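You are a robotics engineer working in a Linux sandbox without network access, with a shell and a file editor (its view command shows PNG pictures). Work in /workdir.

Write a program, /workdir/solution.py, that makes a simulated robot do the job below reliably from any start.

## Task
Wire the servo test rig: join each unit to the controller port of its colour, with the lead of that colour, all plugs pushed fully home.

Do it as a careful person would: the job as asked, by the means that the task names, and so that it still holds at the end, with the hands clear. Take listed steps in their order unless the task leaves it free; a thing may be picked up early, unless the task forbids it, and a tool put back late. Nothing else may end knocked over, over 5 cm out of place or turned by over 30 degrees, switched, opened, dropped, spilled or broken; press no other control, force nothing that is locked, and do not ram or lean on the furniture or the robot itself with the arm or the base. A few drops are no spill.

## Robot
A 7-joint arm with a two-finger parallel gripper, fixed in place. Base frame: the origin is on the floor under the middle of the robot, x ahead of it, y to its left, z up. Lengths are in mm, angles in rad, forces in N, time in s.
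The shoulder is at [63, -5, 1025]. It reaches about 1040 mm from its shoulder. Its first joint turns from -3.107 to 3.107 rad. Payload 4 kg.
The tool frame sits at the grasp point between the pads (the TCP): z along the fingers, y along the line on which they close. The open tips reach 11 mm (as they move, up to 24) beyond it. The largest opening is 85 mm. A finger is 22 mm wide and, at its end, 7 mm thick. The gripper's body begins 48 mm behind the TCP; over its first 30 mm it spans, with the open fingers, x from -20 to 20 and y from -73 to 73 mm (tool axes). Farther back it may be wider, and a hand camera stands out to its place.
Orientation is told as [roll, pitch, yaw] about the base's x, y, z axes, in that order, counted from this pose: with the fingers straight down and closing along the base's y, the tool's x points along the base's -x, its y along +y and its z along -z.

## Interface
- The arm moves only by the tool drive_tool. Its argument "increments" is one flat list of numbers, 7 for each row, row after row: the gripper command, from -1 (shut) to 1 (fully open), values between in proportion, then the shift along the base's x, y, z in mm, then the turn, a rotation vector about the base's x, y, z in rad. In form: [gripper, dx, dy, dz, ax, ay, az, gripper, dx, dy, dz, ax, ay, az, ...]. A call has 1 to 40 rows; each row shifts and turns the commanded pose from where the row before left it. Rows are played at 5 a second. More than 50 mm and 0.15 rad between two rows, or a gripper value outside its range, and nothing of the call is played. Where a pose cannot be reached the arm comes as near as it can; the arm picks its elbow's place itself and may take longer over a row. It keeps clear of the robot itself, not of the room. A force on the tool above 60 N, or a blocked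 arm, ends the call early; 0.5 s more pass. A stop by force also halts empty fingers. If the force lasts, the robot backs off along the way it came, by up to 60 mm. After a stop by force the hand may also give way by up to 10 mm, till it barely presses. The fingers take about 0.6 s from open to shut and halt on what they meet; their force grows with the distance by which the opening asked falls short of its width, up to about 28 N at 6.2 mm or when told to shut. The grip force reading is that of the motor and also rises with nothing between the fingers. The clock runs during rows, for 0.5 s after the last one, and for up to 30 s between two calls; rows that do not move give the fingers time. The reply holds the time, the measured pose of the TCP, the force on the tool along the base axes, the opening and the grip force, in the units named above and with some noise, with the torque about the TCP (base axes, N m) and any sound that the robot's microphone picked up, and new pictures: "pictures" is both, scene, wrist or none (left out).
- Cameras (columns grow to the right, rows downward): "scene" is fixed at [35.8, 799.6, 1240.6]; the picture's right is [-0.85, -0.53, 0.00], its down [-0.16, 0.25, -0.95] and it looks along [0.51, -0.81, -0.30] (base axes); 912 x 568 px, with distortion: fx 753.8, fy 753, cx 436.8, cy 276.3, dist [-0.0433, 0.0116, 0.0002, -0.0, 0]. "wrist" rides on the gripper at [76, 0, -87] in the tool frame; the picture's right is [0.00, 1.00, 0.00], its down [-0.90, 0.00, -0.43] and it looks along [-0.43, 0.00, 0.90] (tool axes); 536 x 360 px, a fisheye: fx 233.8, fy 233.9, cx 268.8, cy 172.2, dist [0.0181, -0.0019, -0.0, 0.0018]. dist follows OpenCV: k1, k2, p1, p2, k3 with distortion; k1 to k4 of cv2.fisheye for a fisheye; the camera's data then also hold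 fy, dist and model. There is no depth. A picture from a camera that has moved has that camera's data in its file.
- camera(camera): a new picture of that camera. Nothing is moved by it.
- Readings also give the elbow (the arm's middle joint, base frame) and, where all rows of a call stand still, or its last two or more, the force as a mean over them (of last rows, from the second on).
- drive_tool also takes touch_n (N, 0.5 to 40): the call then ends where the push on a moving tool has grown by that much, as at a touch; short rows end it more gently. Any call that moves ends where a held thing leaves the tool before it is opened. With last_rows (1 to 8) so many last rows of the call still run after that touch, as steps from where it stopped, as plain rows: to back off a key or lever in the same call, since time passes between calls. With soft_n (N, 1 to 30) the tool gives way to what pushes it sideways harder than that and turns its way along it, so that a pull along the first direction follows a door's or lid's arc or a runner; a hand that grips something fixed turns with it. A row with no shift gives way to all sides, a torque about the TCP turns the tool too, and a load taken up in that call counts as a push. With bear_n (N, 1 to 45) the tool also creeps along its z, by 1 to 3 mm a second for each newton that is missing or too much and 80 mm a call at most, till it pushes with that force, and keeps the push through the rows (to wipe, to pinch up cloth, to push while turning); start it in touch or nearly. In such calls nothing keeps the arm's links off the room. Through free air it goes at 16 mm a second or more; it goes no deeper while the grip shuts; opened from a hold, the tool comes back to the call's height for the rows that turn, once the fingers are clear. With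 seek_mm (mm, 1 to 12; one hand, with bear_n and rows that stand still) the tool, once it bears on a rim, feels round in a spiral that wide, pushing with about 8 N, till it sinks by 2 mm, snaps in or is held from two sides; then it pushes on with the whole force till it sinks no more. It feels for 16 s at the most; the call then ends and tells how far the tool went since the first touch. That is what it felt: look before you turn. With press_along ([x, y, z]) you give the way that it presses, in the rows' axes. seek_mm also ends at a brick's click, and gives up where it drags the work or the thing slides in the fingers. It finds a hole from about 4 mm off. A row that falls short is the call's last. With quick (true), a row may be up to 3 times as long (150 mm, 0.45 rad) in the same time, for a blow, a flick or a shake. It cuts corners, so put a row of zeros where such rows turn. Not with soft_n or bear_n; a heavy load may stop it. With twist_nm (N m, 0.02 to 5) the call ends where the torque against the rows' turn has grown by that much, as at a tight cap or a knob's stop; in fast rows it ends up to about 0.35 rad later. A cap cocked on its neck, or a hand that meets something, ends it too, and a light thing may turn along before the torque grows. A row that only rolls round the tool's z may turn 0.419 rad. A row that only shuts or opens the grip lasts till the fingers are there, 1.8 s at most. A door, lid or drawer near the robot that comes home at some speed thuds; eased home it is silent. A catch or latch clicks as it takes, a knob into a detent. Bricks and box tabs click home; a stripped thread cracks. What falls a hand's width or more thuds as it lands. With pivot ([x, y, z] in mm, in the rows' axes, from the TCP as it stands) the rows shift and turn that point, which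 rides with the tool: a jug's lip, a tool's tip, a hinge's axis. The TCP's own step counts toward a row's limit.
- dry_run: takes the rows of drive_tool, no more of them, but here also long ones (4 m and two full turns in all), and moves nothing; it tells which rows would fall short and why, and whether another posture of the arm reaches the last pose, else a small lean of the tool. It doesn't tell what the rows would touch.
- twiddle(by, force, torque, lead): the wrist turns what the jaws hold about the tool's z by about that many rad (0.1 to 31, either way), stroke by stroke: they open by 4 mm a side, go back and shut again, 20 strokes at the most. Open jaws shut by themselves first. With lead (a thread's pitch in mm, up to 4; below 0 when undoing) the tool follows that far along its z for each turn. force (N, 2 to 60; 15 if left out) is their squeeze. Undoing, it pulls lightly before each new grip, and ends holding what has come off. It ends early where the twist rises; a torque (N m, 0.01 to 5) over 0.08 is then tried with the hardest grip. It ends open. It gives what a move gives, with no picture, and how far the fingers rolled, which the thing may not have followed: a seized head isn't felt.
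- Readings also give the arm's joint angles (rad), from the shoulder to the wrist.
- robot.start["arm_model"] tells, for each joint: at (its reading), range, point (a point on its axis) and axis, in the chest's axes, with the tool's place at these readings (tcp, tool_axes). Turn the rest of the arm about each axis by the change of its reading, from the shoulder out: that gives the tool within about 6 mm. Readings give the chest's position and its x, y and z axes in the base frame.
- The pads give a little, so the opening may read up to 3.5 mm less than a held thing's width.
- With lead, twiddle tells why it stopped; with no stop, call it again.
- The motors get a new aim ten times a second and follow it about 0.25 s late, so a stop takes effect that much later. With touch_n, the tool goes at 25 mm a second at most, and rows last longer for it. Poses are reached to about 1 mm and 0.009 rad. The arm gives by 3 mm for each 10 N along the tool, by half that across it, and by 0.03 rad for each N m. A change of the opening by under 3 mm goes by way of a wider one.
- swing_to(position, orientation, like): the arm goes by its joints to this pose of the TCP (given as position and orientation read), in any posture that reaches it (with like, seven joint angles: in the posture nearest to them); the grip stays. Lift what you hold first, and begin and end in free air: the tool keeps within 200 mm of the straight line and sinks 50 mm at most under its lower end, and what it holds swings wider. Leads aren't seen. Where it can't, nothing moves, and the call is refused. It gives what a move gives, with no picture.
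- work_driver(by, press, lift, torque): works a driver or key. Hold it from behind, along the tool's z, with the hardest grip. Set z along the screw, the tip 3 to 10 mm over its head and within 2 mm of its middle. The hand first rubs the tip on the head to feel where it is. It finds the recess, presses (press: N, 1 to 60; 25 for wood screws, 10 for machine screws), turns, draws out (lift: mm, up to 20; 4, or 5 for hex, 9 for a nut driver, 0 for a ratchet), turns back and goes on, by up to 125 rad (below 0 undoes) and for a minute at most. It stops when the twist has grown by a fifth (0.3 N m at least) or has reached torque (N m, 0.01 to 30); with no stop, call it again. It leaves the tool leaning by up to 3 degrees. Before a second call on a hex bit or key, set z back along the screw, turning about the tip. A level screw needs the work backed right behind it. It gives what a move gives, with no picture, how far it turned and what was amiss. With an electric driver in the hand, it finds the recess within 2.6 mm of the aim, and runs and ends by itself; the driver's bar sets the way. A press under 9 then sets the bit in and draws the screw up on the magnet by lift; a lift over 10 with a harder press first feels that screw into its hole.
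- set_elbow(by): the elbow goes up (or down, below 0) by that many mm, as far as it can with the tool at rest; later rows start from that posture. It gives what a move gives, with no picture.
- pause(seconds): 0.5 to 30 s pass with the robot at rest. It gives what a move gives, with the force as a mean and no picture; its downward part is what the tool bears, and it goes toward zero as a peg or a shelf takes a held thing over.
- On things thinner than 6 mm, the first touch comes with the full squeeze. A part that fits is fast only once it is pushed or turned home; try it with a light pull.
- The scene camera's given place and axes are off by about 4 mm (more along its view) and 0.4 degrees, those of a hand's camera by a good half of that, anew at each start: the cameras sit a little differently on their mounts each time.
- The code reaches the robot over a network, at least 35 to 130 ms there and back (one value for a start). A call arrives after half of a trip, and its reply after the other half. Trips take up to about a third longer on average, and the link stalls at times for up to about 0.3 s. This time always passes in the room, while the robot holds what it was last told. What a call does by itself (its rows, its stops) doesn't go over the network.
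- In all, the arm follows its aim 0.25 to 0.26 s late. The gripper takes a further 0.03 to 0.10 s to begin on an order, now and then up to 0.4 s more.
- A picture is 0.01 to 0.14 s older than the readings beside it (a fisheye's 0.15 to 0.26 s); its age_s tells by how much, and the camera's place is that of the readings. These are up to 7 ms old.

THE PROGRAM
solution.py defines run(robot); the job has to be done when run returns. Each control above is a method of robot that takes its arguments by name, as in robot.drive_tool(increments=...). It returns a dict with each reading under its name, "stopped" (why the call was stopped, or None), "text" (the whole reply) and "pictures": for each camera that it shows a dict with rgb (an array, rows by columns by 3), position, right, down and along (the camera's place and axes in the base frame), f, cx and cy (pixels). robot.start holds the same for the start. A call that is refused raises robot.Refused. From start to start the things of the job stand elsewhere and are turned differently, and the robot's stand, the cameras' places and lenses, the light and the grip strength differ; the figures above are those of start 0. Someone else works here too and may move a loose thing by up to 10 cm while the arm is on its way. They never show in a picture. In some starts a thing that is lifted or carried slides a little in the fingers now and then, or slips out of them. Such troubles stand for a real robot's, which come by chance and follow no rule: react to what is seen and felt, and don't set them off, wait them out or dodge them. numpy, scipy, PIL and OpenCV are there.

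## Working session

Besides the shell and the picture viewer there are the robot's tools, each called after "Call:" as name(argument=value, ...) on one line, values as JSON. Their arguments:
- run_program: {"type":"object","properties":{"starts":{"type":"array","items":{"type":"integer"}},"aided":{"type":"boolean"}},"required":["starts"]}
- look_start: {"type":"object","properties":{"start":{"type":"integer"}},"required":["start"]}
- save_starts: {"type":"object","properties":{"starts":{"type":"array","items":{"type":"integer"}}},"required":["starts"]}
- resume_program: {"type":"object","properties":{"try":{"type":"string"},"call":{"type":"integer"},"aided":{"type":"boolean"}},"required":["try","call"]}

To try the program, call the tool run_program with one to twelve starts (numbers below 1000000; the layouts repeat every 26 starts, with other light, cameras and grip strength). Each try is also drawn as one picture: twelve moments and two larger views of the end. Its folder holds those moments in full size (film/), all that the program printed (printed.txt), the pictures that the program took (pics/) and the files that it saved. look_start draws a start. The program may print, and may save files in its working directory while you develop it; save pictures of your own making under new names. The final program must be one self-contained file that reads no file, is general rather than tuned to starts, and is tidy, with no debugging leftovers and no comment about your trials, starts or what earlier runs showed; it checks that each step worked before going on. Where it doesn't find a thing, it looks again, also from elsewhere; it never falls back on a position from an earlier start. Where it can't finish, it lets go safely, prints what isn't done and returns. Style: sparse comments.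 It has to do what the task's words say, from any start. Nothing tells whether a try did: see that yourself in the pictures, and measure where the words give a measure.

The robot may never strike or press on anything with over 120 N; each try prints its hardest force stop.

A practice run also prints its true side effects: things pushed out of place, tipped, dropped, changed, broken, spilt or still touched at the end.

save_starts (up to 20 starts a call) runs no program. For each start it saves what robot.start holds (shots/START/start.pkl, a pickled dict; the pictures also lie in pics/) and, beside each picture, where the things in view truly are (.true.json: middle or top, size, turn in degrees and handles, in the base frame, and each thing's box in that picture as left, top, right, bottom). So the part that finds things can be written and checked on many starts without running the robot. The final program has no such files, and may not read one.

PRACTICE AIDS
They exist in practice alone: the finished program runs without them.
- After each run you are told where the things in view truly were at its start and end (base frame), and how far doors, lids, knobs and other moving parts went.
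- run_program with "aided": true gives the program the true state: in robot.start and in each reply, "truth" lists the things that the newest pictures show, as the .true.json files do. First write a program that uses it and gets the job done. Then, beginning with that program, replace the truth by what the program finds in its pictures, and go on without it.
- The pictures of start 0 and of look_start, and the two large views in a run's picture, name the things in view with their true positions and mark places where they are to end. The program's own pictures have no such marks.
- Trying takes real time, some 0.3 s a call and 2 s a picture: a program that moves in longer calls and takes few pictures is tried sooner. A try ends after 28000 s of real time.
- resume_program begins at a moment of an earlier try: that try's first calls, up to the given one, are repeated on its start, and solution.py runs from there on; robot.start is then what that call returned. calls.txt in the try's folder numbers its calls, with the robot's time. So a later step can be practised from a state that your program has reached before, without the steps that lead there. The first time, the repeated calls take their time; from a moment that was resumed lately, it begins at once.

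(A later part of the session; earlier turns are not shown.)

```bash
cd /workdir; ls -la . dev runs; cat dev/p1.py
```

```text
.:
total 48
drwxr-xr-x  7 agent agent  4096 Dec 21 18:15 .
drwxr-xr-x 22 root  root   4096 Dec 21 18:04 ..
drwxr-xr-x  2 agent agent  4096 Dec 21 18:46 dev
drwxr-xr-x  2 agent agent  4096 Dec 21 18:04 pics
drwxr-xr-x 13 agent agent  4096 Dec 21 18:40 runs
drwxr-xr-x 40 agent agent  4096 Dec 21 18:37 shots
-rw-r--r--  1 agent agent 16687 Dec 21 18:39 solution.py
drwxr-xr-x  3 agent agent  4096 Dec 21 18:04 start0

dev:
total 136
drwxr-xr-x 2 agent agent  4096 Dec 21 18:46 .
drwxr-xr-x 7 agent agent  4096 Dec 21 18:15 ..
-rw-r--r-- 1 agent agent  2731 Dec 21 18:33 ba1.py
-rw-r--r-- 1 agent agent  2476 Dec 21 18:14 base.py
-rw-r--r-- 1 agent agent  1028 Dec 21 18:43 cal0.pkl
-rw-r--r-- 1 agent agent  1028 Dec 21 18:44 cal13.pkl
-rw-r--r-- 1 agent agent  1028 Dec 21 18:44 cal14.pkl
-rw-r--r-- 1 agent agent  1028 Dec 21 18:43 cal21.pkl
-rw-r--r-- 1 agent agent  1028 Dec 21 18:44 cal23.pkl
-rw-r--r-- 1 agent agent  1028 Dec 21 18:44 cal52.pkl
-rw-r--r-- 1 agent agent  1028 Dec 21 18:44 cal7.pkl
-rw-r--r-- 1 agent agent  1608 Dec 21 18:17 cam.py
-rw-r--r-- 1 agent agent  1262 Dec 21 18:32 col1.py
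-rw-r--r-- 1 agent agent   176 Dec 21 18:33 d0.npy
-rw-r--r-- 1 agent agent  2525 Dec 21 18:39 d1.py
-rw-r--r-- 1 agent agent  2045 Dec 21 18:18 e2.py
-rw-r--r-- 1 agent agent  2882 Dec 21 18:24 e3.py
-rw-r--r-- 1 agent agent  1939 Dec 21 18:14 kin.py
-rw-r--r-- 1 agent agent 22117 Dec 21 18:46 lib.py
-rw-r--r-- 1 agent agent   952 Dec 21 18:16 mont.py
-rw-r--r-- 1 agent agent 14775 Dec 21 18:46 p1.py
-rw-r--r-- 1 agent agent  7342 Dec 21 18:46 p2.py
-rw-r--r-- 1 agent agent   891 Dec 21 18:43 t1.py
-rw-r--r-- 1 agent agent   739 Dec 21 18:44 t2.py
-rw-r--r-- 1 agent agent  1425 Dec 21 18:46 t3.py

runs:
total 52
drwxr-xr-x 13 agent agent 4096 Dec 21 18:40 .
drwxr-xr-x  7 agent agent 4096 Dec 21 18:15 ..
drwxr-xr-x  4 agent agent 4096 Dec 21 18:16 003_start0
drwxr-xr-x  4 agent agent 4096 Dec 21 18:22 004_start0
drwxr-xr-x  4 agent agent 4096 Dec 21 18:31 005_start0
drwxr-xr-x  4 agent agent 4096 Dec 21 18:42 007_start0
drwxr-xr-x  4 agent agent 4096 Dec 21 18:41 007_start13
drwxr-xr-x  4 agent agent 4096 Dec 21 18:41 007_start14
drwxr-xr-x  4 agent agent 4096 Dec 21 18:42 007_start21
drwxr-xr-x  4 agent agent 4096 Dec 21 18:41 007_start23
drwxr-xr-x  4 agent agent 4096 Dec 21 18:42 007_start40004
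drwxr-xr-x  4 agent agent 4096 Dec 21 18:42 007_start52
drwxr-xr-x  4 agent agent 4096 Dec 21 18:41 007_start7
"""Wire the servo test rig: each lead joins a unit to the controller port of its colour."""
from dataclasses import dataclass

import cv2
import numpy as np
from scipy import ndimage
from scipy.optimize import least_squares
from scipy.spatial.transform import Rotation

UP = np.array([0.0, 0.0, 1.0])
FINGERS_DOWN = np.diag([-1.0, 1.0, -1.0])

# Colours as (log R/G, log B/G); those of the leads are counted from the wood's.
WOOD = np.array([0.15, -0.23])
HUES = {"green": (-0.62, -0.15), "yellow": (0.02, -0.72), "blue": (-0.66, 0.88), "red": (0.68, 0.20)}
GREY_AS_BLUE = 0.25

# Sizes of the parts, in mm.
PORT_OFFSETS = {"green": 63.0, "yellow": 21.0, "blue": -21.0, "red": -63.0}
SOCKET_HEIGHT = 30.0
BODY_LENGTH = {"green": 28.0, "yellow": 28.0, "blue": 27.0, "red": 28.0}
BODY_WIDTH = {"green": 13.0, "yellow": 13.0, "blue": 17.0, "red": 13.0}
PIN_LENGTH = {"green": 14.0, "yellow": 14.0, "blue": 10.0, "red": 10.0}
AXIS_HEIGHT = 6.5
SLEEVE_LENGTH = 8.0
BOARD_HALF_LENGTH = 300.0
REACH = 712.0
WRIST_TO_TCP = 309.5


class Trouble(Exception):
    """A step did not work out."""


def unit(v):
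    return v / (np.linalg.norm(v) + 1e-12)


def wrap(angle):
    return (angle + np.pi) % (2 * np.pi) - np.pi


def heading(yaw):
    return np.array([np.cos(yaw), np.sin(yaw), 0.0])


def turned(yaw, rise=0.0, roll=0.0):
    return Rotation.from_euler("xyz", [roll, -rise, yaw]).as_matrix()


def tool_axes(yaw, lean, roll=0.0):
    """Fingers down and leaning forward along the heading, the camera behind them."""
    return turned(yaw, lean, roll) @ FINGERS_DOWN


class Arm:
    # Wrist turned over: joint 7 then has its free range around "camera toward the robot".
    POSTURE = np.array([0.35, 0.1, 0.4, 1.8, 2.7, -0.95, 0.15])

    def __init__(self, robot):
        self.robot = robot
        self.model = robot.start["arm_model"]
        self.chest = np.array(robot.start["chest position"])
        self.shoulder = self.chest + [self.model["point"][0][0], 0.0, 0.0]
        self.opening = 85.0
        self._read(robot.start)
        self.aim, self.aim_axes = self.position, self.axes

    def _read(self, reply):
        self.reply = reply
        self.position = np.array(reply["position"])
        self.axes = Rotation.from_euler("xyz", reply["orientation"]).as_matrix() @ FINGERS_DOWN
        self.force = np.array(reply.get("mean force", reply["force"]))
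        self.width = reply["gripper_width"]
        self.joints = np.array(reply["joint angles"])

    def _forward(self, joints):
        axes, shift = np.eye(3), np.zeros(3)
        for axis, point, by in zip(self.model["axis"], self.model["point"], joints - self.model["at"]):
            turn = Rotation.from_rotvec(unit(np.array(axis)) * by).as_matrix()
            shift = shift + axes @ (point - turn @ point)
            axes = axes @ turn
        return axes @ self.model["tcp"] + shift + self.chest, axes @ np.array(self.model["tool_axes"]).T

    def take_posture(self):
        for steps in (1, 3, 6):
            try:
                for joints in np.linspace(self.joints, self.POSTURE, steps + 1)[1:]:
                    position, axes = self._forward(joints)
                    angles = Rotation.from_matrix(axes @ FINGERS_DOWN).as_euler("xyz")
                    self._read(self.robot.swing_to(position=position.tolist(), orientation=angles.tolist(),
                                                   like=joints.tolist()))
                    self.aim, self.aim_axes = self.position, self.axes
            except self.robot.Refused:
                continue
            if np.abs(self.joints - self.POSTURE).max() < 0.6:
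                return
        raise Trouble("the arm does not get into its working posture")

    def stretch(self, position, axes):
        return np.linalg.norm(position - WRIST_TO_TCP * axes[:, 2] - self.shoulder)

    def within_reach(self, position, axes):
        position = np.array(position, float)
        while self.stretch(position, axes) > REACH:
            position -= 5 * unit((position - self.shoulder) * [1, 1, 0])
        return position

    def follow(self, path, opening=None, step=45.0, turn=0.14, rest=0, **options):
        """Drives through (position, axes) pairs; returns whether it got through without a stop."""
        if opening is not None:
            self.opening = opening
        grip = float(np.clip(self.opening / 42.5 - 1, -1, 1))
        rows = []
        for position, axes in path:
            shift = position - self.aim
            spin = Rotation.from_matrix(axes @ self.aim_axes.T).as_rotvec()
            count = int(np.ceil(max(np.linalg.norm(shift) / step, np.linalg.norm(spin) / turn) - 1e-6))
            rows += [[grip, *(shift / count), *(spin / count)] for _ in range(count)]
            self.aim, self.aim_axes = np.array(position, float), axes
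        rows += [[grip] + [0.0] * 6] * (rest if rows else max(rest, 1))
        picture = options.pop("pictures", "none")
        for first in range(0, len(rows), 40):
            last = first + 40 >= len(rows)
            flat = [float(v) for row in rows[first:first + 40] for v in row]
            self._read(self.robot.drive_tool(increments=flat, pictures=picture if last else "none", **options))
            if self.reply["stopped"]:
                self.aim, self.aim_axes = self.position, self.axes
                return False
        return True

    def go(self, position, axes=None, **options):
        return self.follow([(np.array(position, float), self.aim_axes if axes is None else axes)], **options)

    def grip(self, opening, rest=2, **options):
        return self.follow([], opening=opening, rest=rest, **options)

    def picture(self):
        pictures = self.reply.get("pictures") or {}
        return pictures.get("wrist") or self.robot.camera(camera="wrist")["pictures"]["wrist"]


class View:
    """One picture of the hand's camera, with how much each pixel has of each lead colour."""

    # Where the open fingers stand in the picture, in focal lengths from its middle.
    FINGERS = np.array([(-1.2, 0.26), (-0.56, 0.26), (-0.46, 0.07), (-0.27, 0.07), (-0.27, 0.52)])

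    def __init__(self, picture, mount):
        self.rgb = picture["rgb"]
        self.given_place = np.array(picture["position"], float)
        u, _, vt = np.linalg.svd(np.array([picture["right"], picture["down"], picture["along"]], float))
        self.given_axes = u @ vt
        self.focal = np.array([picture["f"], picture.get("fy", picture["f"])])
        self.middle = np.array([picture["cx"], picture["cy"]])
        self.bend = np.array(picture["dist"][:4])
        self.correct(mount)

        rows, cols = np.indices(self.rgb.shape[:2])
        self.clear = (np.hypot(cols - self.middle[0], rows - self.middle[1]) < self.middle[0] - 12).astype("u1")
        outline = np.vstack([self.FINGERS, self.FINGERS[::-1] * [-1, 1], [(1.2, 1.0), (-1.2, 1.0)]])
        cv2.fillPoly(self.clear, [(outline * self.focal + self.middle).astype("i4")], 0)

        logs = np.log(cv2.GaussianBlur(self.rgb.astype("f4"), (0, 0), 0.5) + 8)
        chroma = np.dstack([logs[..., 0] - logs[..., 1], logs[..., 2] - logs[..., 1]])
        wood, sample = WOOD, chroma[self.clear > 0][::7]
        for _ in range(2):
            near = sample[np.linalg.norm(sample - wood, axis=1) < 0.12]
            wood = np.median(near, axis=0) if len(near) > 200 else wood
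        self.maps = {}
        for colour, hue in HUES.items():
            length = np.hypot(*hue)
            along = (chroma - wood) @ hue / length
            across = np.abs((chroma - wood) @ [-hue[1], hue[0]]) / length
            gate = np.clip((0.12 + 0.45 * along - across) / 0.1, 0, 1)
            floor = GREY_AS_BLUE if colour == "blue" else 0.0
            self.maps[colour] = (np.clip((along / length - floor) / (1 - floor), 0, 1.3) * gate).astype("f4")

    def correct(self, mount):
        self.place = self.given_place + self.given_axes.T @ mount[:3]
        self.axes = Rotation.from_rotvec(mount[3:]).as_matrix() @ self.given_axes

    def project(self, points):
        local = (points - self.place) @ self.axes.T
        radius = np.hypot(local[..., 0], local[..., 1]) + 1e-9
        angle = np.arctan2(radius, local[..., 2])
        bent = angle * (1 + angle ** 2 * np.polyval(self.bend[::-1], angle ** 2))
        return local[..., :2] * (bent / radius)[..., None] * self.focal + self.middle

    def pixels(self, points):
        return self.project(points).astype("f4").reshape(-1, points.shape[-2], 2)

    def sample(self, image, points, pixels=None):
        pixels = self.pixels(points) if pixels is None else pixels
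        return cv2.remap(image, pixels, None, cv2.INTER_LINEAR).reshape(points.shape[:-1])


class Rig:
    """Frame of the row of sockets: 'side' runs to the left, 'out' from their faces toward the robot."""

    def __init__(self, middle, yaw):
        self.middle, self.yaw = np.array(middle, float), yaw
        self.inward, self.left = heading(yaw), heading(yaw + np.pi / 2)
        self.bench = self.middle[2] - SOCKET_HEIGHT
        self.sockets = {}

    def point(self, side, out, height):
        side, out, height = (np.asarray(v, float)[..., None] for v in (side, out, height))
        return self.middle + side * self.left - out * self.inward + (height - SOCKET_HEIGHT) * UP

    def local(self, points):
        offset = points - self.middle
        return np.stack([offset @ self.left, -offset @ self.inward, offset[..., 2] + SOCKET_HEIGHT], -1)


def agreed_colours(views, points, reach=1e4):
    """For each colour, the least that any view shows of it at the points; 0 where under two views see them."""
    least = {colour: np.ones(points.shape[:-1], "f4") for colour in HUES}
    seen = np.zeros(points.shape[:-1], "u1")
    for view in views:
        pixels = view.pixels(points)
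        clear = (view.sample(view.clear, points, pixels) > 0) & (np.linalg.norm(points - view.place, axis=-1) < reach)
        seen += clear
        for colour in HUES:
            amount = view.sample(view.maps[colour], points, pixels) / 0.7
            least[colour] = np.where(clear, np.minimum(least[colour], amount), least[colour])
    return {colour: amount * (seen >= 2) for colour, amount in least.items()}


def find_controller(views, guess, spans, turns=(0.0,)):
    """Searches a box around the guess for the four colour patches in a row; returns a Rig and its score."""
    step, best = 3.0, (None, -1.0)
    side, out, up = np.meshgrid(*[np.arange(-s, s + 1.0, step) for s in np.add(spans, [81, 0, 9])], indexing="ij")
    for turn in turns:
        frame = Rig(guess.middle, guess.yaw + turn)
        points = frame.point(side, out, SOCKET_HEIGHT + up)
        colours = agreed_colours(views, points.reshape(len(points), -1, 3))
        each = []
        for colour, offset in PORT_OFFSETS.items():
            patch = ndimage.uniform_filter(colours[colour].reshape(side.shape), (11, 1, 7), mode="constant")
            each.append(np.roll(patch, -round(offset / step), axis=0))
        score = (np.mean(each, 0) + np.min(each, 0)) / 2
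        peak = np.unravel_index(np.argmax(score), score.shape)
        if score[peak] > best[1]:
            best = Rig(points[peak], frame.yaw), score[peak]
    return best


def find_unit(views, rig, colour):
    side, up = np.meshgrid(np.arange(-400.0, 401.0), np.arange(-6.0, 7.0, 2.0))
    amount = agreed_colours(views, rig.point(side, 0.0, SOCKET_HEIGHT + up), 330)[colour].mean(0)
    score = ndimage.uniform_filter1d(amount * (np.abs(side[0]) > 90), 31)
    if score.max() < 0.3:
        raise Trouble(f"the {colour} unit is not found")
    return rig.point(side[0, np.argmax(score)], 0.0, SOCKET_HEIGHT)


def patch_middle(view, rig, colour, guess):
    """Pixel of the middle of a socket's colour patch, or None if the patch isn't wholly in sight."""
    grain = 0.25
    across, up = np.meshgrid(np.arange(-27, 27, grain), np.arange(-22, 22, grain))
    points = guess + across[..., None] * rig.left + up[..., None] * UP
    pixels = view.pixels(points)
    amount = view.sample(view.maps[colour], points, pixels)
    level = np.percentile(amount[(np.abs(across) < 14) & (np.abs(up) < 9)], 70)
    count, labels, stats, _ = cv2.connectedComponentsWithStats((amount > 0.5 * level).astype("u1"))
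    if level < 0.4 or count < 2:
        return None
    k = 1 + np.argmax(stats[1:, cv2.CC_STAT_AREA])
    blob = labels == k
    moments = cv2.moments(cv2.convexHull(np.argwhere(blob)[:, ::-1].astype("i4")))
    wide, high = stats[k, 2:4] * grain
    whole = 28 < wide < 37 and 18 < high < 27 and moments["m00"] * grain ** 2 > 0.86 * wide * high
    if not whole or not view.sample(view.clear, points, pixels)[blob].all():
        return None
    col, row = moments["m10"] / moments["m00"], moments["m01"] / moments["m00"]
    return view.project(guess + (across[0, 0] + col * grain) * rig.left + (up[0, 0] + row * grain) * UP)


def calibrate(views, rig):
    """Fits the sockets' places and the camera's true seat on the hand together. Returns (rig, mount)."""
    keys = [(colour, end) for colour in HUES for end in ("port", "unit")]
    places = np.array([rig.point(PORT_OFFSETS[colour], 0.0, SOCKET_HEIGHT) if end == "port"
                       else find_unit(views, rig, colour) for colour, end in keys])
    mount = np.zeros(6)
    for _ in range(3):
        sights = [(view, k, patch_middle(view, rig, keys[k][0], places[k])) for view in views
                  for k in range(len(keys)) if np.linalg.norm(view.place - places[k]) < 290]
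        sights = [sight for sight in sights if sight[2] is not None]

        def misfit(values):
            for view in views:
                view.correct(values[:6])
            points = values[8:].reshape(-1, 3)
            local = Rig(points.mean(0), values[6]).local(points)
            errors = [view.project(points[k]) - pixel for view, k, pixel in sights]
            return np.concatenate(errors + [values[:3] * 0.05, values[3:6] * 30, local[:, 1] * 0.4,
                                            (points[:, 2] - values[7]) * 0.8, (points - places).ravel() * 0.002])

        fit = least_squares(misfit, np.r_[mount, rig.yaw, rig.middle[2], places.ravel()],
                            loss="soft_l1", f_scale=0.3, x_scale="jac")
        errors = misfit(fit.x)[:2 * len(sights)]
        mount, places = fit.x[:6], fit.x[8:].reshape(-1, 3)
        rig = Rig(places[::2].mean(0), fit.x[6])
    unseen = [key for k, key in enumerate(keys) if not any(sight[1] == k for sight in sights)]
    if unseen or len(sights) < 16 or np.median(np.abs(errors)) > 0.4:
        raise Trouble(f"the sockets are not seen well enough {unseen or ''}")
    rig.sockets = dict(zip(keys, places))
    rig.quality = len(sights), np.median(np.abs(errors))
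    return rig, mount
```

```bash
cd /workdir; cat dev/p2.py; cat dev/d1.py; cat dev/t3.py; cat dev/mont.py
```

```text
@dataclass
class Plug:
    """Pose of the middle of a plug's body; its x axis points toward the pin."""
    colour: str
    middle: np.ndarray
    yaw: float
    rise: float = 0.0
    roll: float = 0.0
    misfit: float = 0.0

    @property
    def axes(self):
        return turned(self.yaw, self.rise, self.roll)

    def along(self, by):
        return self.middle + by * self.axes[:, 0]

    def moved(self, by):
        return Plug(self.colour, self.middle + turned(self.yaw) @ by[:3], self.yaw + by[3], self.rise + by[4],
                    self.roll + by[5])

    def solids(self):
        """Corner points of the body, of the sleeve behind it, and of the room where the cord may run."""
        half, angle = BODY_LENGTH[self.colour] / 2, np.arange(20) * np.pi / 10
        circle = np.column_stack([0 * angle, np.cos(angle), np.sin(angle)])
        section = circle * AXIS_HEIGHT
        if self.colour == "blue":
            section = circle * 1.5 + np.sign(circle + 1e-9) * [0, BODY_WIDTH["blue"] / 2 - 1.5, AXIS_HEIGHT - 1.5]
        end = -half - SLEEVE_LENGTH
        rings = [((section, half), (section, -half)), ((circle * 3.9, -half), (circle * 2.7, end)),
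                 ((circle * 3.5, end + 1), (circle * 9, end - 12))]
        axes = self.axes
        return [self.middle + np.vstack([ring + [x, 0, 0] for ring, x in pair]) @ axes.T for pair in rings]


def depth_inside(outline, pixels):
    """How far the pixels lie inside the convex hull of the outline's points."""
    hull = outline[cv2.convexHull(outline.astype("f4"), returnPoints=False).ravel()]
    edges = np.roll(hull, -1, 0) - hull
    lengths = np.linalg.norm(edges, axis=1)
    normals = (edges[:, ::-1] * [-1, 1] / (lengths[:, None] + 1e-9))[lengths > 0.05]
    return (pixels @ normals.T - (hull[lengths > 0.05] * normals).sum(1)).min(1)


def outline_evidence(view, plug, band):
    """The pixels on and around a plug's outline, and how far each is covered by its colour."""
    body, sleeve, cord = (view.project(points) for points in plug.solids())
    both = np.vstack([body, sleeve])
    low = np.maximum(both.min(0) - band - 2, 0).astype(int)
    high = np.minimum(both.max(0) + band + 3, view.clear.shape[::-1]).astype(int)
    if (high - low < 8).any():
        return None
    crop = np.s_[low[1]:high[1], low[0]:high[0]]
    pixels = np.indices(high[::-1] - low[::-1]).reshape(2, -1).T[:, ::-1] + low.astype(float)
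    in_body = depth_inside(body, pixels)
    inside = np.maximum(in_body, depth_inside(sleeve, pixels))
    amount = cv2.morphologyEx(view.maps[plug.colour][crop], cv2.MORPH_CLOSE, np.ones((3, 3))).ravel()
    others = np.max([view.maps[colour][crop] for colour in HUES if colour != plug.colour], 0)
    usable = (cv2.dilate(others, np.ones((3, 3))).ravel() < 0.45) & (view.clear[crop].ravel() > 0)
    core = usable & (in_body > 0)
    if core.sum() < max(0.5 * (in_body > 0).sum(), 30):
        return None
    level = max(0.9 * np.percentile(amount[core], 60), 0.45)
    chosen = usable & (np.abs(inside) < band) & ((depth_inside(cord, pixels) < -1) | (in_body > -1))
    return view, pixels[chosen], np.minimum(amount[chosen] / level, 1)


def fit_plug(plug, views, slack=(30, 30, 1.5, 1.0, 0.05, 0.05), rounds=(7, 4)):
    """Fits the plug's outline to the views; 'slack' is how far its place and angles are expected to be off."""
    slack, values = np.array(slack, float), np.zeros(7)
    for band in rounds:
        evidence = [e for e in (outline_evidence(view, plug.moved(values), band) for view in views) if e]
        if not evidence:
            return None

        def errors(values):
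            body, sleeve, _ = plug.moved(values).solids()
            parts = []
            for view, pixels, covered in evidence:
                inside = np.maximum(depth_inside(view.project(body), pixels), depth_inside(view.project(sleeve), pixels))
                parts.append(0.5 + 0.5 * np.tanh((inside + values[6]) * 3.2 / band) - covered)
            return parts

        def misfit(scaled):
            values = scaled * scale
            return np.concatenate(errors(values) + [0.5 * values[:6] / slack, [values[6]]])

        scale = np.array([1, 1, 1, 0.05, 0.05, 0.05, 1])
        values = scale * (least_squares(lambda x: misfit(x - 10), values / scale + 10, diff_step=2e-3, loss="soft_l1",
                                        f_scale=0.5, xtol=5e-4, ftol=1e-3, max_nfev=15).x - 10)
    fitted = plug.moved(values)
    fitted.misfit = max(float(np.sqrt(np.mean(part ** 2))) for part in errors(values))
    fitted.grow = values[6]
    return fitted


def plug_template(colour, yaw):
    """Weights on a 1 mm grid (rows run out from the rig, columns to its left) that answer to a lying plug."""
    out, side = np.mgrid[-32:33, -32:33]
    along = side * np.sin(yaw) - out * np.cos(yaw)
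    across = np.abs(side * np.cos(yaw) + out * np.sin(yaw))
    half, wide = BODY_LENGTH[colour] / 2, BODY_WIDTH[colour] / 2
    zones = [((np.abs(along) < half - 1) & (across < wide - 1), 0.8),
             ((along < -half) & (along > -half - 13) & (across < 2.5), 0.2),
             ((np.abs(along) < half) & (across > wide + 3) & (across < wide + 7), -0.5),
             ((along < -half - 4) & (along > -half - 10) & (across > 6) & (across < 9), -0.15),
             ((along > half + 3) & (along < half + 13) & (across < 5), -0.35)]
    return sum(zone * weight / zone.sum() for zone, weight in zones).astype("f4")


def find_loose_plugs(views, rig, count):
    """Up to count[colour] plugs of each colour that lie on the bench in front of the rig."""
    out, side = np.mgrid[-40:250, -600:600].astype(float)
    amounts = agreed_colours(views, rig.point(side, out, AXIS_HEIGHT), 470)
    free = (out > 3) | (np.abs(side) > BOARD_HALF_LENGTH)
    found = []
    for colour in HUES:
        amount = cv2.morphologyEx((amounts[colour] * free).astype("f4"), cv2.MORPH_CLOSE, np.ones((5, 5)))
        hidden = np.max([amounts[other] for other in HUES if other != colour], 0) > 0.5
        amount = np.where(hidden, np.maximum(amount, 0.4), amount).astype("f4")
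        bulk, plugs = cv2.blur(amount * ~hidden, (11, 11)), []
        padded, yaws = np.pad(amount, 46), np.arange(36) * np.pi / 18
        while len(plugs) < 5 and bulk.max() > 0.5 and count[colour]:
            row, col = np.unravel_index(np.argmax(bulk), bulk.shape)
            crop = padded[row:row + 93, col:col + 93]
            scores = np.array([cv2.matchTemplate(crop, plug_template(colour, yaw), cv2.TM_CCORR) for yaw in yaws])
            k, down, right = np.unravel_index(np.argmax(scores), scores.shape)
            spot = side[row, col] + right - 14, out[row, col] + down - 14
            plug = Plug(colour, rig.point(*spot, AXIS_HEIGHT), wrap(rig.yaw + yaws[k]))
            bulk[np.hypot(side - side[row, col], out - out[row, col]) < 12] = 0
            bulk[np.hypot(side - spot[0], out - spot[1]) < 19] = 0
            if all(np.linalg.norm(plug.middle - other.middle) > 12 for _, other in plugs):
                plugs.append((scores.max(), plug))
        plugs.sort(key=lambda pair: -pair[0])
        for score, plug in plugs[:count[colour]]:
            plug.score = score
            plug.rest = [round(float(s), 2) for s, _ in plugs[count[colour]:]]
            if score > 0.45:
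                found.append(plug)
    return found


SURVEY = [(215, 45, 125, 0.0, 0.45), (190, 45, 110, -0.7, 0.15), (75, 35, 120, 0.6, 0.4), (0, 75, 115, 0.0, 0.0),
          (-75, 35, 120, -0.6, 0.4), (-190, 45, 110, 0.7, 0.15), (-215, 45, 125, 0.0, 0.45)]
def run(robot):
    import pickle,time
    arm=Arm(robot); arm.take_posture(); mount=np.zeros(6); D={}
    def shot(name,p,R,**k):
        arm.go(arm.within_reach(p,R),R,rest=2,pictures='wrist',**k); P=arm.picture()
        D[name]=dict(pic=P,p=arm.position,R=arm.axes,truth=arm.reply.get('truth'),q=arm.joints)
        if arm.reply['stopped'] or np.linalg.norm(arm.position-arm.aim)>4: print(name,'off',arm.position-arm.aim,arm.reply['stopped'],arm.joints)
        return View(P,mount)
    V=[shot(f'o{i}',[520,y,1080],tool_axes(0,0.3)) for i,y in enumerate((-70,70))]
    t=time.process_time(); rig,sc=find_controller(V,[660,0,880],[160,220,48],8); print(rig.middle,sc,time.process_time()-t)
    V=[shot(f's{i}',rig.point(s,o,h),tool_axes(rig.yaw+y,l)) for i,(s,o,h,y,l) in enumerate(SURVEY)]
    try:
        rig,sc=find_controller(V[2:5],rig.middle,[24,12,24],2,rig.yaw+np.arange(-2,3)*0.06)
        rig,mount=calibrate(V,rig); print(np.round(rig.middle,1),round(rig.yaw,4),np.round(mount,3),rig.quality)
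    except Trouble as e: print(e)
    for i,(s,o,h,l) in enumerate([(-280,75,125,0.15),(-95,150,130,0.3),(95,75,125,0.15),(280,150,130,0.3)]):
        shot(f'l{i}',rig.point(s,o,h),tool_axes(rig.yaw,l))
    th={(t['name'],tuple(t['centre'])):t for d in D.values() for t in (d['truth']['things'] if isinstance(d['truth'],dict) else d['truth']) if 'plug' in t['name']}
    for col in HUES:
        ps=[t for t in th.values() if t['name']==col+' plug']; ps.sort(key=lambda t:abs(t['centre'][1]-rig.middle[1]))
        c=np.array(ps[0]['centre']); yaw=np.radians(ps[0]['yaw'])+np.pi/2*np.sign(c[1]-ps[-1]['centre'][1])
        R=tool_axes(yaw,0.15); p=c-R[:,2]*19.5
        arm.follow([(p+[0,0,80],R)],opening=24); shot('h'+col,p+[0,0,44],R); arm.go(p+[0,0,80],tool_axes(0,0.15))
    S=robot.start['pictures']['scene']
    if abs(S['position'][1]-799.6)<1:
        R=tool_axes(-1.0,0); arm.go([450,300,1100],R); 
        for w in (13,24):
            arm.go([260,450,1130],R,opening=w,rest=3,pictures='scene'); D[f'g{w}']=dict(pic=arm.reply['pictures']['scene'],p=arm.position,R=arm.axes,w=arm.width)
        arm.go([260,450,1130],tool_axes(0.57,0),opening=13,rest=3,pictures='scene'); D['gs']=dict(pic=arm.reply['pictures']['scene'],p=arm.position,R=arm.axes,w=arm.width)
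    pickle.dump(D,open('D.pkl','wb'))
import pickle,time,sys
from lib import *
import p1
np.set_printoptions(precision=1,suppress=True,linewidth=170)
for s in (0,21,7,14,23,52,13):
    D=pickle.load(open(f'../runs/007_start{s}/D.pkl','rb')); rig,m=pickle.load(open(f'cal{s}.pkl','rb'))
    V=[View(d['pic'],m) for k,d in D.items() if k[0] in 'l']
    th=list({(t['name'],tuple(t['centre'])):t for d in D.values() for t in (d.get('truth') or []) if 'plug' in t['name']}.values())
    t0=time.time(); F=find_loose_plugs(V,rig,dict.fromkeys(HUES,2)); print(s,len(F),round(time.time()-t0,1))
    def err(p):
        t=min([t for t in th if t['name'].startswith(p.colour)],key=lambda t:np.linalg.norm(t['centre']-p.middle))
        e=p.axes.T@(p.along((PIN_LENGTH[p.colour]-8)/2)-t['centre']); return f"{e} yaw {(np.degrees(p.yaw)-t['yaw'])%180-90:.1f} rise {np.degrees(p.rise):.1f} roll {np.degrees(p.roll):.1f}"
    for p in F:
        hv=View(D['h'+p.colour]['pic'],m)
        if np.linalg.norm(hv.place-p.middle)>200: 
            if s in (21,23):print('  ',p.colour[0],round(p.score,2),p.rest,err(p))
            continue
        t0=time.time(); near=[v for v in V if np.linalg.norm(v.place-p.middle)<330]
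        q=fit_plug(p,near); r=fit_plug(q,near+[hv]); h=fit_plug(q,[hv],slack=(30,30,.1,1,.01,.01))
        print('  ',p.colour[0],round(p.score,2),p.rest,len(near),err(q),'|',err(r),round(r.misfit,2),round(r.grow,1),'|',err(h)[:27],round(time.time()-t0,1))
import sys,pickle,numpy as np
from PIL import Image, ImageDraw
def load(f):
    if f.endswith('.pkl'): return Image.fromarray(pickle.load(open(f,'rb'))['pic']['rgb'])
    return Image.open(f).convert('RGB')
def mont(files,out,cols=3,scale=1,crop=None):
    ims=[load(f) if isinstance(f,str) else Image.fromarray(f) for f in files]
    if crop: ims=[i.crop(crop) for i in ims]
    ims=[i.resize((int(i.width*scale),int(i.height*scale)),Image.BICUBIC) for i in ims]
    w=max(i.width for i in ims);h=max(i.height for i in ims)
    W=Image.new('RGB',(w*cols,h*((len(ims)+cols-1)//cols)))
    for k,i in enumerate(ims):
        if isinstance(files[k],str): ImageDraw.Draw(i).text((3,3),files[k][-28:],fill='yellow')
        W.paste(i,((k%cols)*w,(k//cols)*h))
    W.save(out)
if __name__=='__main__':
    crop=tuple(map(int,sys.argv[3].split(','))) if sys.argv[3]!='-' else None
    mont(sys.argv[4:],'/tmp/a.png',int(sys.argv[1]),float(sys.argv[2]),crop)
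```

```bash
cd /workdir; python3 dev/mont.py 3 1 - runs/007_start0/pics/*wrist.png; ls runs/007_start0/pics runs/005_start0; cat shots/0/pics/*scene.true.json | head -c 3500; cat runs/005_start0/printed.txt | head -80
```

```text
runs/005_start0:
b0_0.pkl
b0_1.pkl
b0_2.pkl
b0_3.pkl
b0_4.pkl
b0_5.pkl
calls.txt
film
film.png
pics
printed.txt
r0_0.pkl
r0_1.pkl
r0_2.pkl
r0_3.pkl
r0_4.pkl
r0_5.pkl
s0.pkl
s1.pkl
s2.pkl
s3.pkl
s4.pkl
s5.pkl
s6.pkl
s7.pkl
solution.py
y0_0.pkl
y0_1.pkl
y0_2.pkl
y0_3.pkl
y0_4.pkl
y0_5.pkl
z1.pkl

runs/007_start0/pics:
000_scene.json
000_scene.png
000_wrist.json
000_wrist.png
003_wrist.json
003_wrist.png
004_wrist.json
004_wrist.png
005_wrist.json
005_wrist.png
007_wrist.json
007_wrist.png
008_wrist.json
008_wrist.png
010_wrist.json
010_wrist.png
011_wrist.json
011_wrist.png
012_wrist.json
012_wrist.png
014_wrist.json
014_wrist.png
015_wrist.json
015_wrist.png
017_wrist.json
017_wrist.png
018_wrist.json
018_wrist.png
019_wrist.json
019_wrist.png
022_wrist.json
022_wrist.png
026_wrist.json
026_wrist.png
030_wrist.json
030_wrist.png
034_wrist.json
034_wrist.png
038_scene.json
038_scene.png
039_scene.json
039_scene.png
040_scene.json
040_scene.png
{"time_s": 0.0, "things": [{"name": "green lead", "centre": [547.0, 267.0, 853.0], "corners": [[555.0, 390.0, 856.0], [555.0, 390.0, 856.0], [522.0, 144.0, 856.0], [522.0, 144.0, 856.0]], "top_z": 856.0, "box": [214, 380, 391, 467]}, {"name": "green plug", "centre": [552.0, 413.0, 856.0], "size": [13.0, 13.0, 50.0], "yaw": 7.0, "tilt": 90, "foot_top_z": [849.0, 864.0], "box": [173, 463, 215, 494]}, {"name": "green plug", "centre": [518.0, 122.0, 856.0], "size": [13.0, 13.0, 50.0], "yaw": -11.0, "tilt": 90, "foot_top_z": [849.0, 864.0], "box": [389, 368, 420, 384]}, {"name": "yellow lead", "centre": [532.0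, 245.0, 856.0], "corners": [[570.0, 125.0, 856.0], [502.0, 368.0, 856.0], [502.0, 368.0, 856.0], [570.0, 125.0, 856.0]], "top_z": 861.0, "box": [269, 366, 370, 472]}, {"name": "yellow plug", "centre": [499.0, 391.0, 856.0], "size": [13.0, 13.0, 50.0], "yaw": 8.0, "tilt": 90, "foot_top_z": [847.0, 866.0], "box": [234, 469, 271, 500]}, {"name": "yellow plug", "centre": [573.0, 102.0, 856.0], "size": [13.0, 13.0, 50.0], "yaw": 8.0, "tilt": 90, "foot_top_z": [847.0, 866.0], "box": [366, 352, 388, 369]}, {"name": "blue lead", "centre": [497.0, -170.0, 853.0], "corners": [[506.0, -44.0, 856.0], [506.0, -44.0, 856.0], [489.0, -295.0, 856.0], [489.0, -295.0, 856.0]], "top_z": 856.0, "box": [482, 287, 567, 334]}, {"name": "blue plug", "centre": [508.0, -23.0, 856.0], "size": [17.0, 13.0, 45.0], "yaw": -4.0, "tilt": 90, "foot_top_z": [850.0, 863.0], "box": [460, 331, 483, 347]}, {"name": "blue plug", "centre": [487.0, -316.0, 856.0], "size": [17.0, 13.0, 45.0], "yaw": -4.0, "tilt": 90, "foot_top_z": [850.0, 863.0], "box": [563, 279, 581, 291]}, {"name": "red lead", "centre": [585.0, -147.0, 853.0], "corners": [[586.0, -273.0, 856.0], [585.0, -21.0, 856.0], [585.0, -21.0, 856.0], [586.0, -273.0, 856.0]], "top_z": 856.0, "box": [426, 281, 507, 327]}, {"name": "red plug", "centre": [585.0, -1.0, 856.0], "size": [13.0, 13.0, 46.0], "yaw": 0.0, "tilt": 90, "foot_top_z": [849.0, 864.0], "box": [406, 325, 426, 340]}, {"name": "red plug", "centre": [586.0, -294.0, 856.0], "size": [13.0, 13.0, 46.0], "yaw": 0.0, "tilt": 90, "foot_top_z": [849.0, 864.0], "box": [505, 273, 520, 284]}]}   err [ 1.4 -0.6  1.6]
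   err [ 0.2  1.3 -0.2]
   err [-0.4 -0.4 -1.3]
down t 45.6 [585.1, -6.9, 880.2] [-0.012, -0.147, 1.571] F [-0.7, -0.8, 5.7] T [-0.03, -0.17, -0.01] w 26.5 0.1 q [0.051, 0.668, 0.253, 1.484, 2.789, -1.042, 1.904] None {'mean force': [-1.33, -0.72, 6.18], "joints allow a turn about the tool's z of": [5.585, -1.222]}
shut t 47.2 [584.9, -6.5, 877.4] [-0.004, -0.148, 1.577] F [0.9, 0.6, 3.7] T [0.0, -0.03, -0.01] w 13.1 28.0 q [0.047, 0.679, 0.25, 1.475, 2.791, -1.052, 1.911] None {'mean force': [0.44, 0.27, 3.67], "joints allow a turn about the tool's z of": [5.585, -1.222]}
up t 49.0 [585.5, -7.1, 920.8] [0.0, -0.148, 1.578] F [0.3, 0.8, 0.9] T [0.01, -0.01, -0.01] w 13.1 28.0 q [0.054, 0.63, 0.265, 1.41, 2.812, -1.164, 1.88] None {'mean force': [-0.13, -0.1, 0.1], "joints allow a turn about the tool's z of": [5.411, -1.222]}
front t 52.6 [556.8, -24.4, 920.6] [0.002, -0.152, 0.002] F [-0.3, 0.8, 0.0] T [-0.01, -0.02, 0.05] w 13.1 27.3 q [0.428, 0.534, 0.726, 1.71, 2.66, -0.916, 0.48] None {"joints allow a turn about the tool's z of": [4.014, -2.793]}
   err [-0.3  1.3  0.8]
   err [ 0.4  0.1 -0.7]
   err [ 0.4  0.1 -0.6]
near t 57.5 [578.4, -22.4, 900.5] [0.002, -0.152, 0.004] F [0.6, 0.1, -0.7] T [0.0, 0.02, 0.0] w 13.1 28.1 q [0.396, 0.604, 0.698, 1.663, 2.62, -0.902, 0.492] None {'mean force': [0.28, 0.04, -0.11], "joints allow a turn about the tool's z of": [4.014, -2.793]}
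   [-3.7  0.4 -0.4] [0.0, -0.2, -0.03] [-0.04, -0.01, -0.05] 13.1 None []
   [-3.7  0.4 -0.4] [0.14, 0.02, -0.26] [-0.02, 0.0, -0.02] 13.1 None []
   [-1.4  0.2 -0.1] [0.2, -0.33, -0.32] [0.0, 0.03, -0.01] 13.1 None []
   [-0.6  0.7 -0.3] [0.27, 0.04, -0.13] [-0.01, -0.03, 0.05] 13.1 None []
   [ 0.1  1.2 -0.4] [0.02, 0.12, -0.27] [0.0, -0.02, 0.05] 13.1 None []
   [ 1.3 -0.1 -0.1] [-1.03, -1.66, -0.13] [-0.06, 0.0, -0.09] 13.1 None []
   [ 2.1 -0.3 -0.2] [-2.42, -2.33, 0.71] [-0.07, 0.05, -0.05] 13.1 None []
   [ 3.1 -0.4 -0.5] [-3.03, -1.96, 0.66] [-0.04, 0.02, -0.05] 13.1 None []
   [ 3.7 -0.2 -0.3] [-5.12, -2.29, 1.98] [-0.08, 0.07, -0.04] 13.1 None []
   [ 4.9 -0.2 -0.2] [-5.75, -1.96, 1.71] [-0.03, 0.06, -0.04] 13.1 None []
   [ 5.3 -0.2 -0.3] [-7.81, -2.88, 4.32] [-0.03, 0.05, -0.08] 13.1 None []
   [ 5.7 -0.2 -0.4] [-9.07, -1.75, 4.19] [-0.06, 0.1, -0.06] 13.1 None []
   [ 6.3 -0.3 -0.5] [-10.82, -2.5, 4.33] [-0.03, 0.1, -0.01] 13.1 None []
   [ 6.6 -0.3 -0.6] [-11.87, -3.12, 3.14] [-0.03, 0.15, -0.11] 13.1 None []
   [ 9.2 -0.3 -0.8] [-9.39, -3.06, 2.51] [-0.04, 0.1, -0.09] 13.1 None []
   [ 9.3 -0.3 -0.8] [-8.75, -2.11, 2.45] [-0.04, 0.14, -0.04] 13.1 None []
   [10.5 -0.4 -0.6] [-9.27, -1.88, 2.69] [-0.06, 0.11, -0.04] 13.1 None []
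   [10.5 -0.4 -0.7] [-11.94, -2.7, 3.36] [-0.06, 0.2, -0.08] 13.1 None []
   [10.5 -0.3 -0.7] [-15.06, -2.5, 4.43] [-0.07, 0.26, -0.04] 13.1 None []
   [10.6 -0.4 -0.7] [-16.62, -1.4, 4.97] [-0.03, 0.26, -0.05] 13.1 None []
   [10.8 -0.2 -0.9] [-17.81, -2.12, 5.11] [-0.09, 0.35, -0.07] 13.1 None []
   [11.5 -0.4 -1.5] [-19.14, -1.61, 5.19] [0.0, 0.34, -0.03] 13.1 None []
   [11.5 -0.4 -1.5] [-20.62, -1.5, 6.25] [-0.06, 0.34, -0.02] 13.1 None []
   [12.3 -0.3 -2.2] [-20.7, -1.35, 5.77] [-0.04, 0.36, -0.05] 13.1 None []
   [12.6 -0.3 -2.4] [-21.22, -1.5, 4.73] [-0.03, 0.39, -0.03] 13.1 None []
   [13.6 -0.3 -2.7] [-22.67, -1.78, 3.77] [-0.06, 0.42, 0.01] 13.1 None []
[([600.0, -23.0, 880.0], -90.0, 91), ([564.0, -246.0, 857.0], 30.0, 90)]
   err [ 1.2  2.2 -0.7]
   err [ 0.5 -0.5  1.2]
   err [-0.1  0.5 -0.8]
down t 106.6 [572.0, 109.8, 875.2] [0.0, -0.153, -1.43] F [0.1, -0.3, -0.2] T [-0.01, -0.03, -0.03] w 25.9 0.1 q [0.869, 0.902, 1.096, 1.487, 2.468, -1.194, -1.15] None {'mean force': [-0.25, 0.27, 0.32], "joints allow a turn about the tool's z of": [2.094, -4.538]}
shut t 108.2 [571.3, 110.6, 875.5] [0.0, -0.153, -1.43] F [0.6, -0.8, 1.4] T [-0.01, 0.0, 0.05] w 12.9 27.6 q [0.873, 0.901, 1.098, 1.489, 2.468, -1.194, -1.152] None {'mean force': [0.03, -0.3, 0.73], "joints allow a turn about the tool's z of": [2.094, -4.538]}
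up t 110.0 [572.0, 110.7, 920.2] [0.0, -0.153, -1.43] F [0.5, 0.0, -0.5] T [-0.01, 0.02, 0.03] w 12.9 27.5 q [0.88, 0.848, 1.134, 1.426, 2.517, -1.29, -1.178] None {'mean force': [-0.31, -0.26, -0.02], "joints allow a turn about the tool's z of": [2.094, -4.538]}
front t 113.3 [550.3, 59.2, 918.1] [-0.002, -0.156, -0.003] F [-0.6, -0.2, -0.4] T [0.04, 0.01, -0.02] w 12.9 27.8 q [0.63, 0.532, 0.74, 1.728, 2.688, -0.89, 0.276] None {"joints allow a turn about the tool's z of": [3.84, -2.967]}
   err [1.7 1.7 0.4]
   err [ 0.6 -0.5 -0.1]
   err [0.  0.4 0.1]
near t 118.2 [574.3, 60.2, 899.0] [-0.002, -0.155, 0.005] F [-0.2, -0.5, -0.7] T [0.0, 0.0, 0.01] w 12.9 28.0 q [0.581, 0.604, 0.709, 1.672, 2.644, -0.883, 0.305] None {'mean force': [0.0, -0.12, -0.35], "joints allow a turn about the tool's z of": [3.84, -2.967]}
   [-3.   0.7  0.1] [-0.19, -0.26, -0.02] [-0.02, 0.0, -0.03] 12.9 None []
   [-1.7  0.1  0.3] [-0.3, 0.02, -0.23] [0.02, 0.01, 0.0] 12.9 None []
   [ 0.1 -0.1  0.3] [-0.08, -0.17, -0.39] [-0.01, -0.01, -0.01] 12.9 None []
   [ 0.9  0.4 -0. ] [0.15, 0.39, -0.33] [0.01, 0.0, -0.01] 12.9 None []
   [ 2.1  0.2 -0. ] [0.3, -0.16, -0.3] [0.03, 0.0, 0.0] 12.9 None []
   [ 3.3  0.5 -0.3] [0.1, -1.01, -0.63] [-0.03, 0.04, -0.06] 12.9 None []
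   [ 4.1  0.4 -0.2] [-1.22, -0.33, -1.99] [-0.03, 0.13, 0.02] 12.9 None []
   [ 4.8  0.6 -0.3] [-2.66, 0.3, -2.42] [-0.01, 0.11, 0.04] 12.9 None []
   [ 5.8  0.5 -0.3] [-4.17, 0.94, -2.05] [0.02, 0.12, 0.04] 12.9 None []
   [ 7.1  0.2 -0.1] [-3.42, 1.21, -1.94] [-0.02, 0.16, 0.01] 12.9 None []
   [ 8.3  0.3 -0.1] [-3.35, 1.23, -1.81] [0.02, 0.1, 0.01] 12.9 None []
   [ 8.7  0.3 -0.2] [-4.55, 0.53, -1.51] [0.03, 0.14, 0.03] 12.9 None []
   [ 9.3  0.6 -0.4] [-6.74, 0.16, -1.15] [0.01, 0.14, -0.01] 12.9 None []
   [ 9.5  0.6 -0.4] [-7.59, 0.47, -1.08] [0.0, 0.19, 0.0] 12.9 None []
   [10.3  0.3 -0.3] [-9.61, 0.51, -0.58] [0.0, 0.21, 0.0] 12.9 None []
   [10.4  0.3 -0.3] [-10.37, 0.62, 0.02] [0.02, 0.21, 0.02] 12.9 None []
   [10.6  0.3 -0.3] [-11.61, 0.29, 0.27] [0.0, 0.21, 0.01] 12.9 None []
   [13.5  0.4 -0.2] [-9.04, 1.14, 0.67] [0.04, 0.13, 0.02] 12.9 None []
   [14.6  0.5 -0.2] [-8.9, 1.16, 0.49] [0.02, 0.14, 0.02] 12.9 None []
   [14.9  0.5 -0.2] [-10.44, 0.77, 1.33] [0.0, 0.16, 0.0] 12.9 None []
   [15.   0.4 -0.2] [-12.59, 0.13, 2.01] [-0.02, 0.17, -0.05] 12.9 None []
   [14.9  0.4 -0.2] [-15.81, -0.41, 3.34] [0.01, 0.21, 0.0] 12.9 None []
   [14.9  0.4 -0.3] [-17.57, -0.57, 3.66] [0.0, 0.16, -0.01] 12.9 None []
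   [14.9  0.5 -0.3] [-20.2, -0.35, 4.0] [0.01, 0.2, -0.01] 12.9 None []
   [15.2  0.2 -0.6] [-22.8, 0.31, 4.98] [-0.03, 0.28, -0.07] 12.9 None []
   [15.4  0.3 -0.9] [-24.64, -0.1, 5.8] [-0.03, 0.35, -0.02] 12.9 None []
[([497.0, 288.0, 857.0], -7.0, 90), ([602.0, 61.0, 880.0], 90.0, 90)]
 p [15.5  0.2 -0.9] [-23.03, 0.0, 5.56]
 p [15.5  0.3 -0.9] [-19.95, -0.34, 4.41]
 p [15.5  0.3 -0.9] [-18.39, 0.25, 4.08]
 p [15.5  0.4 -0.9] [-15.7, 0.21, 3.06]
```

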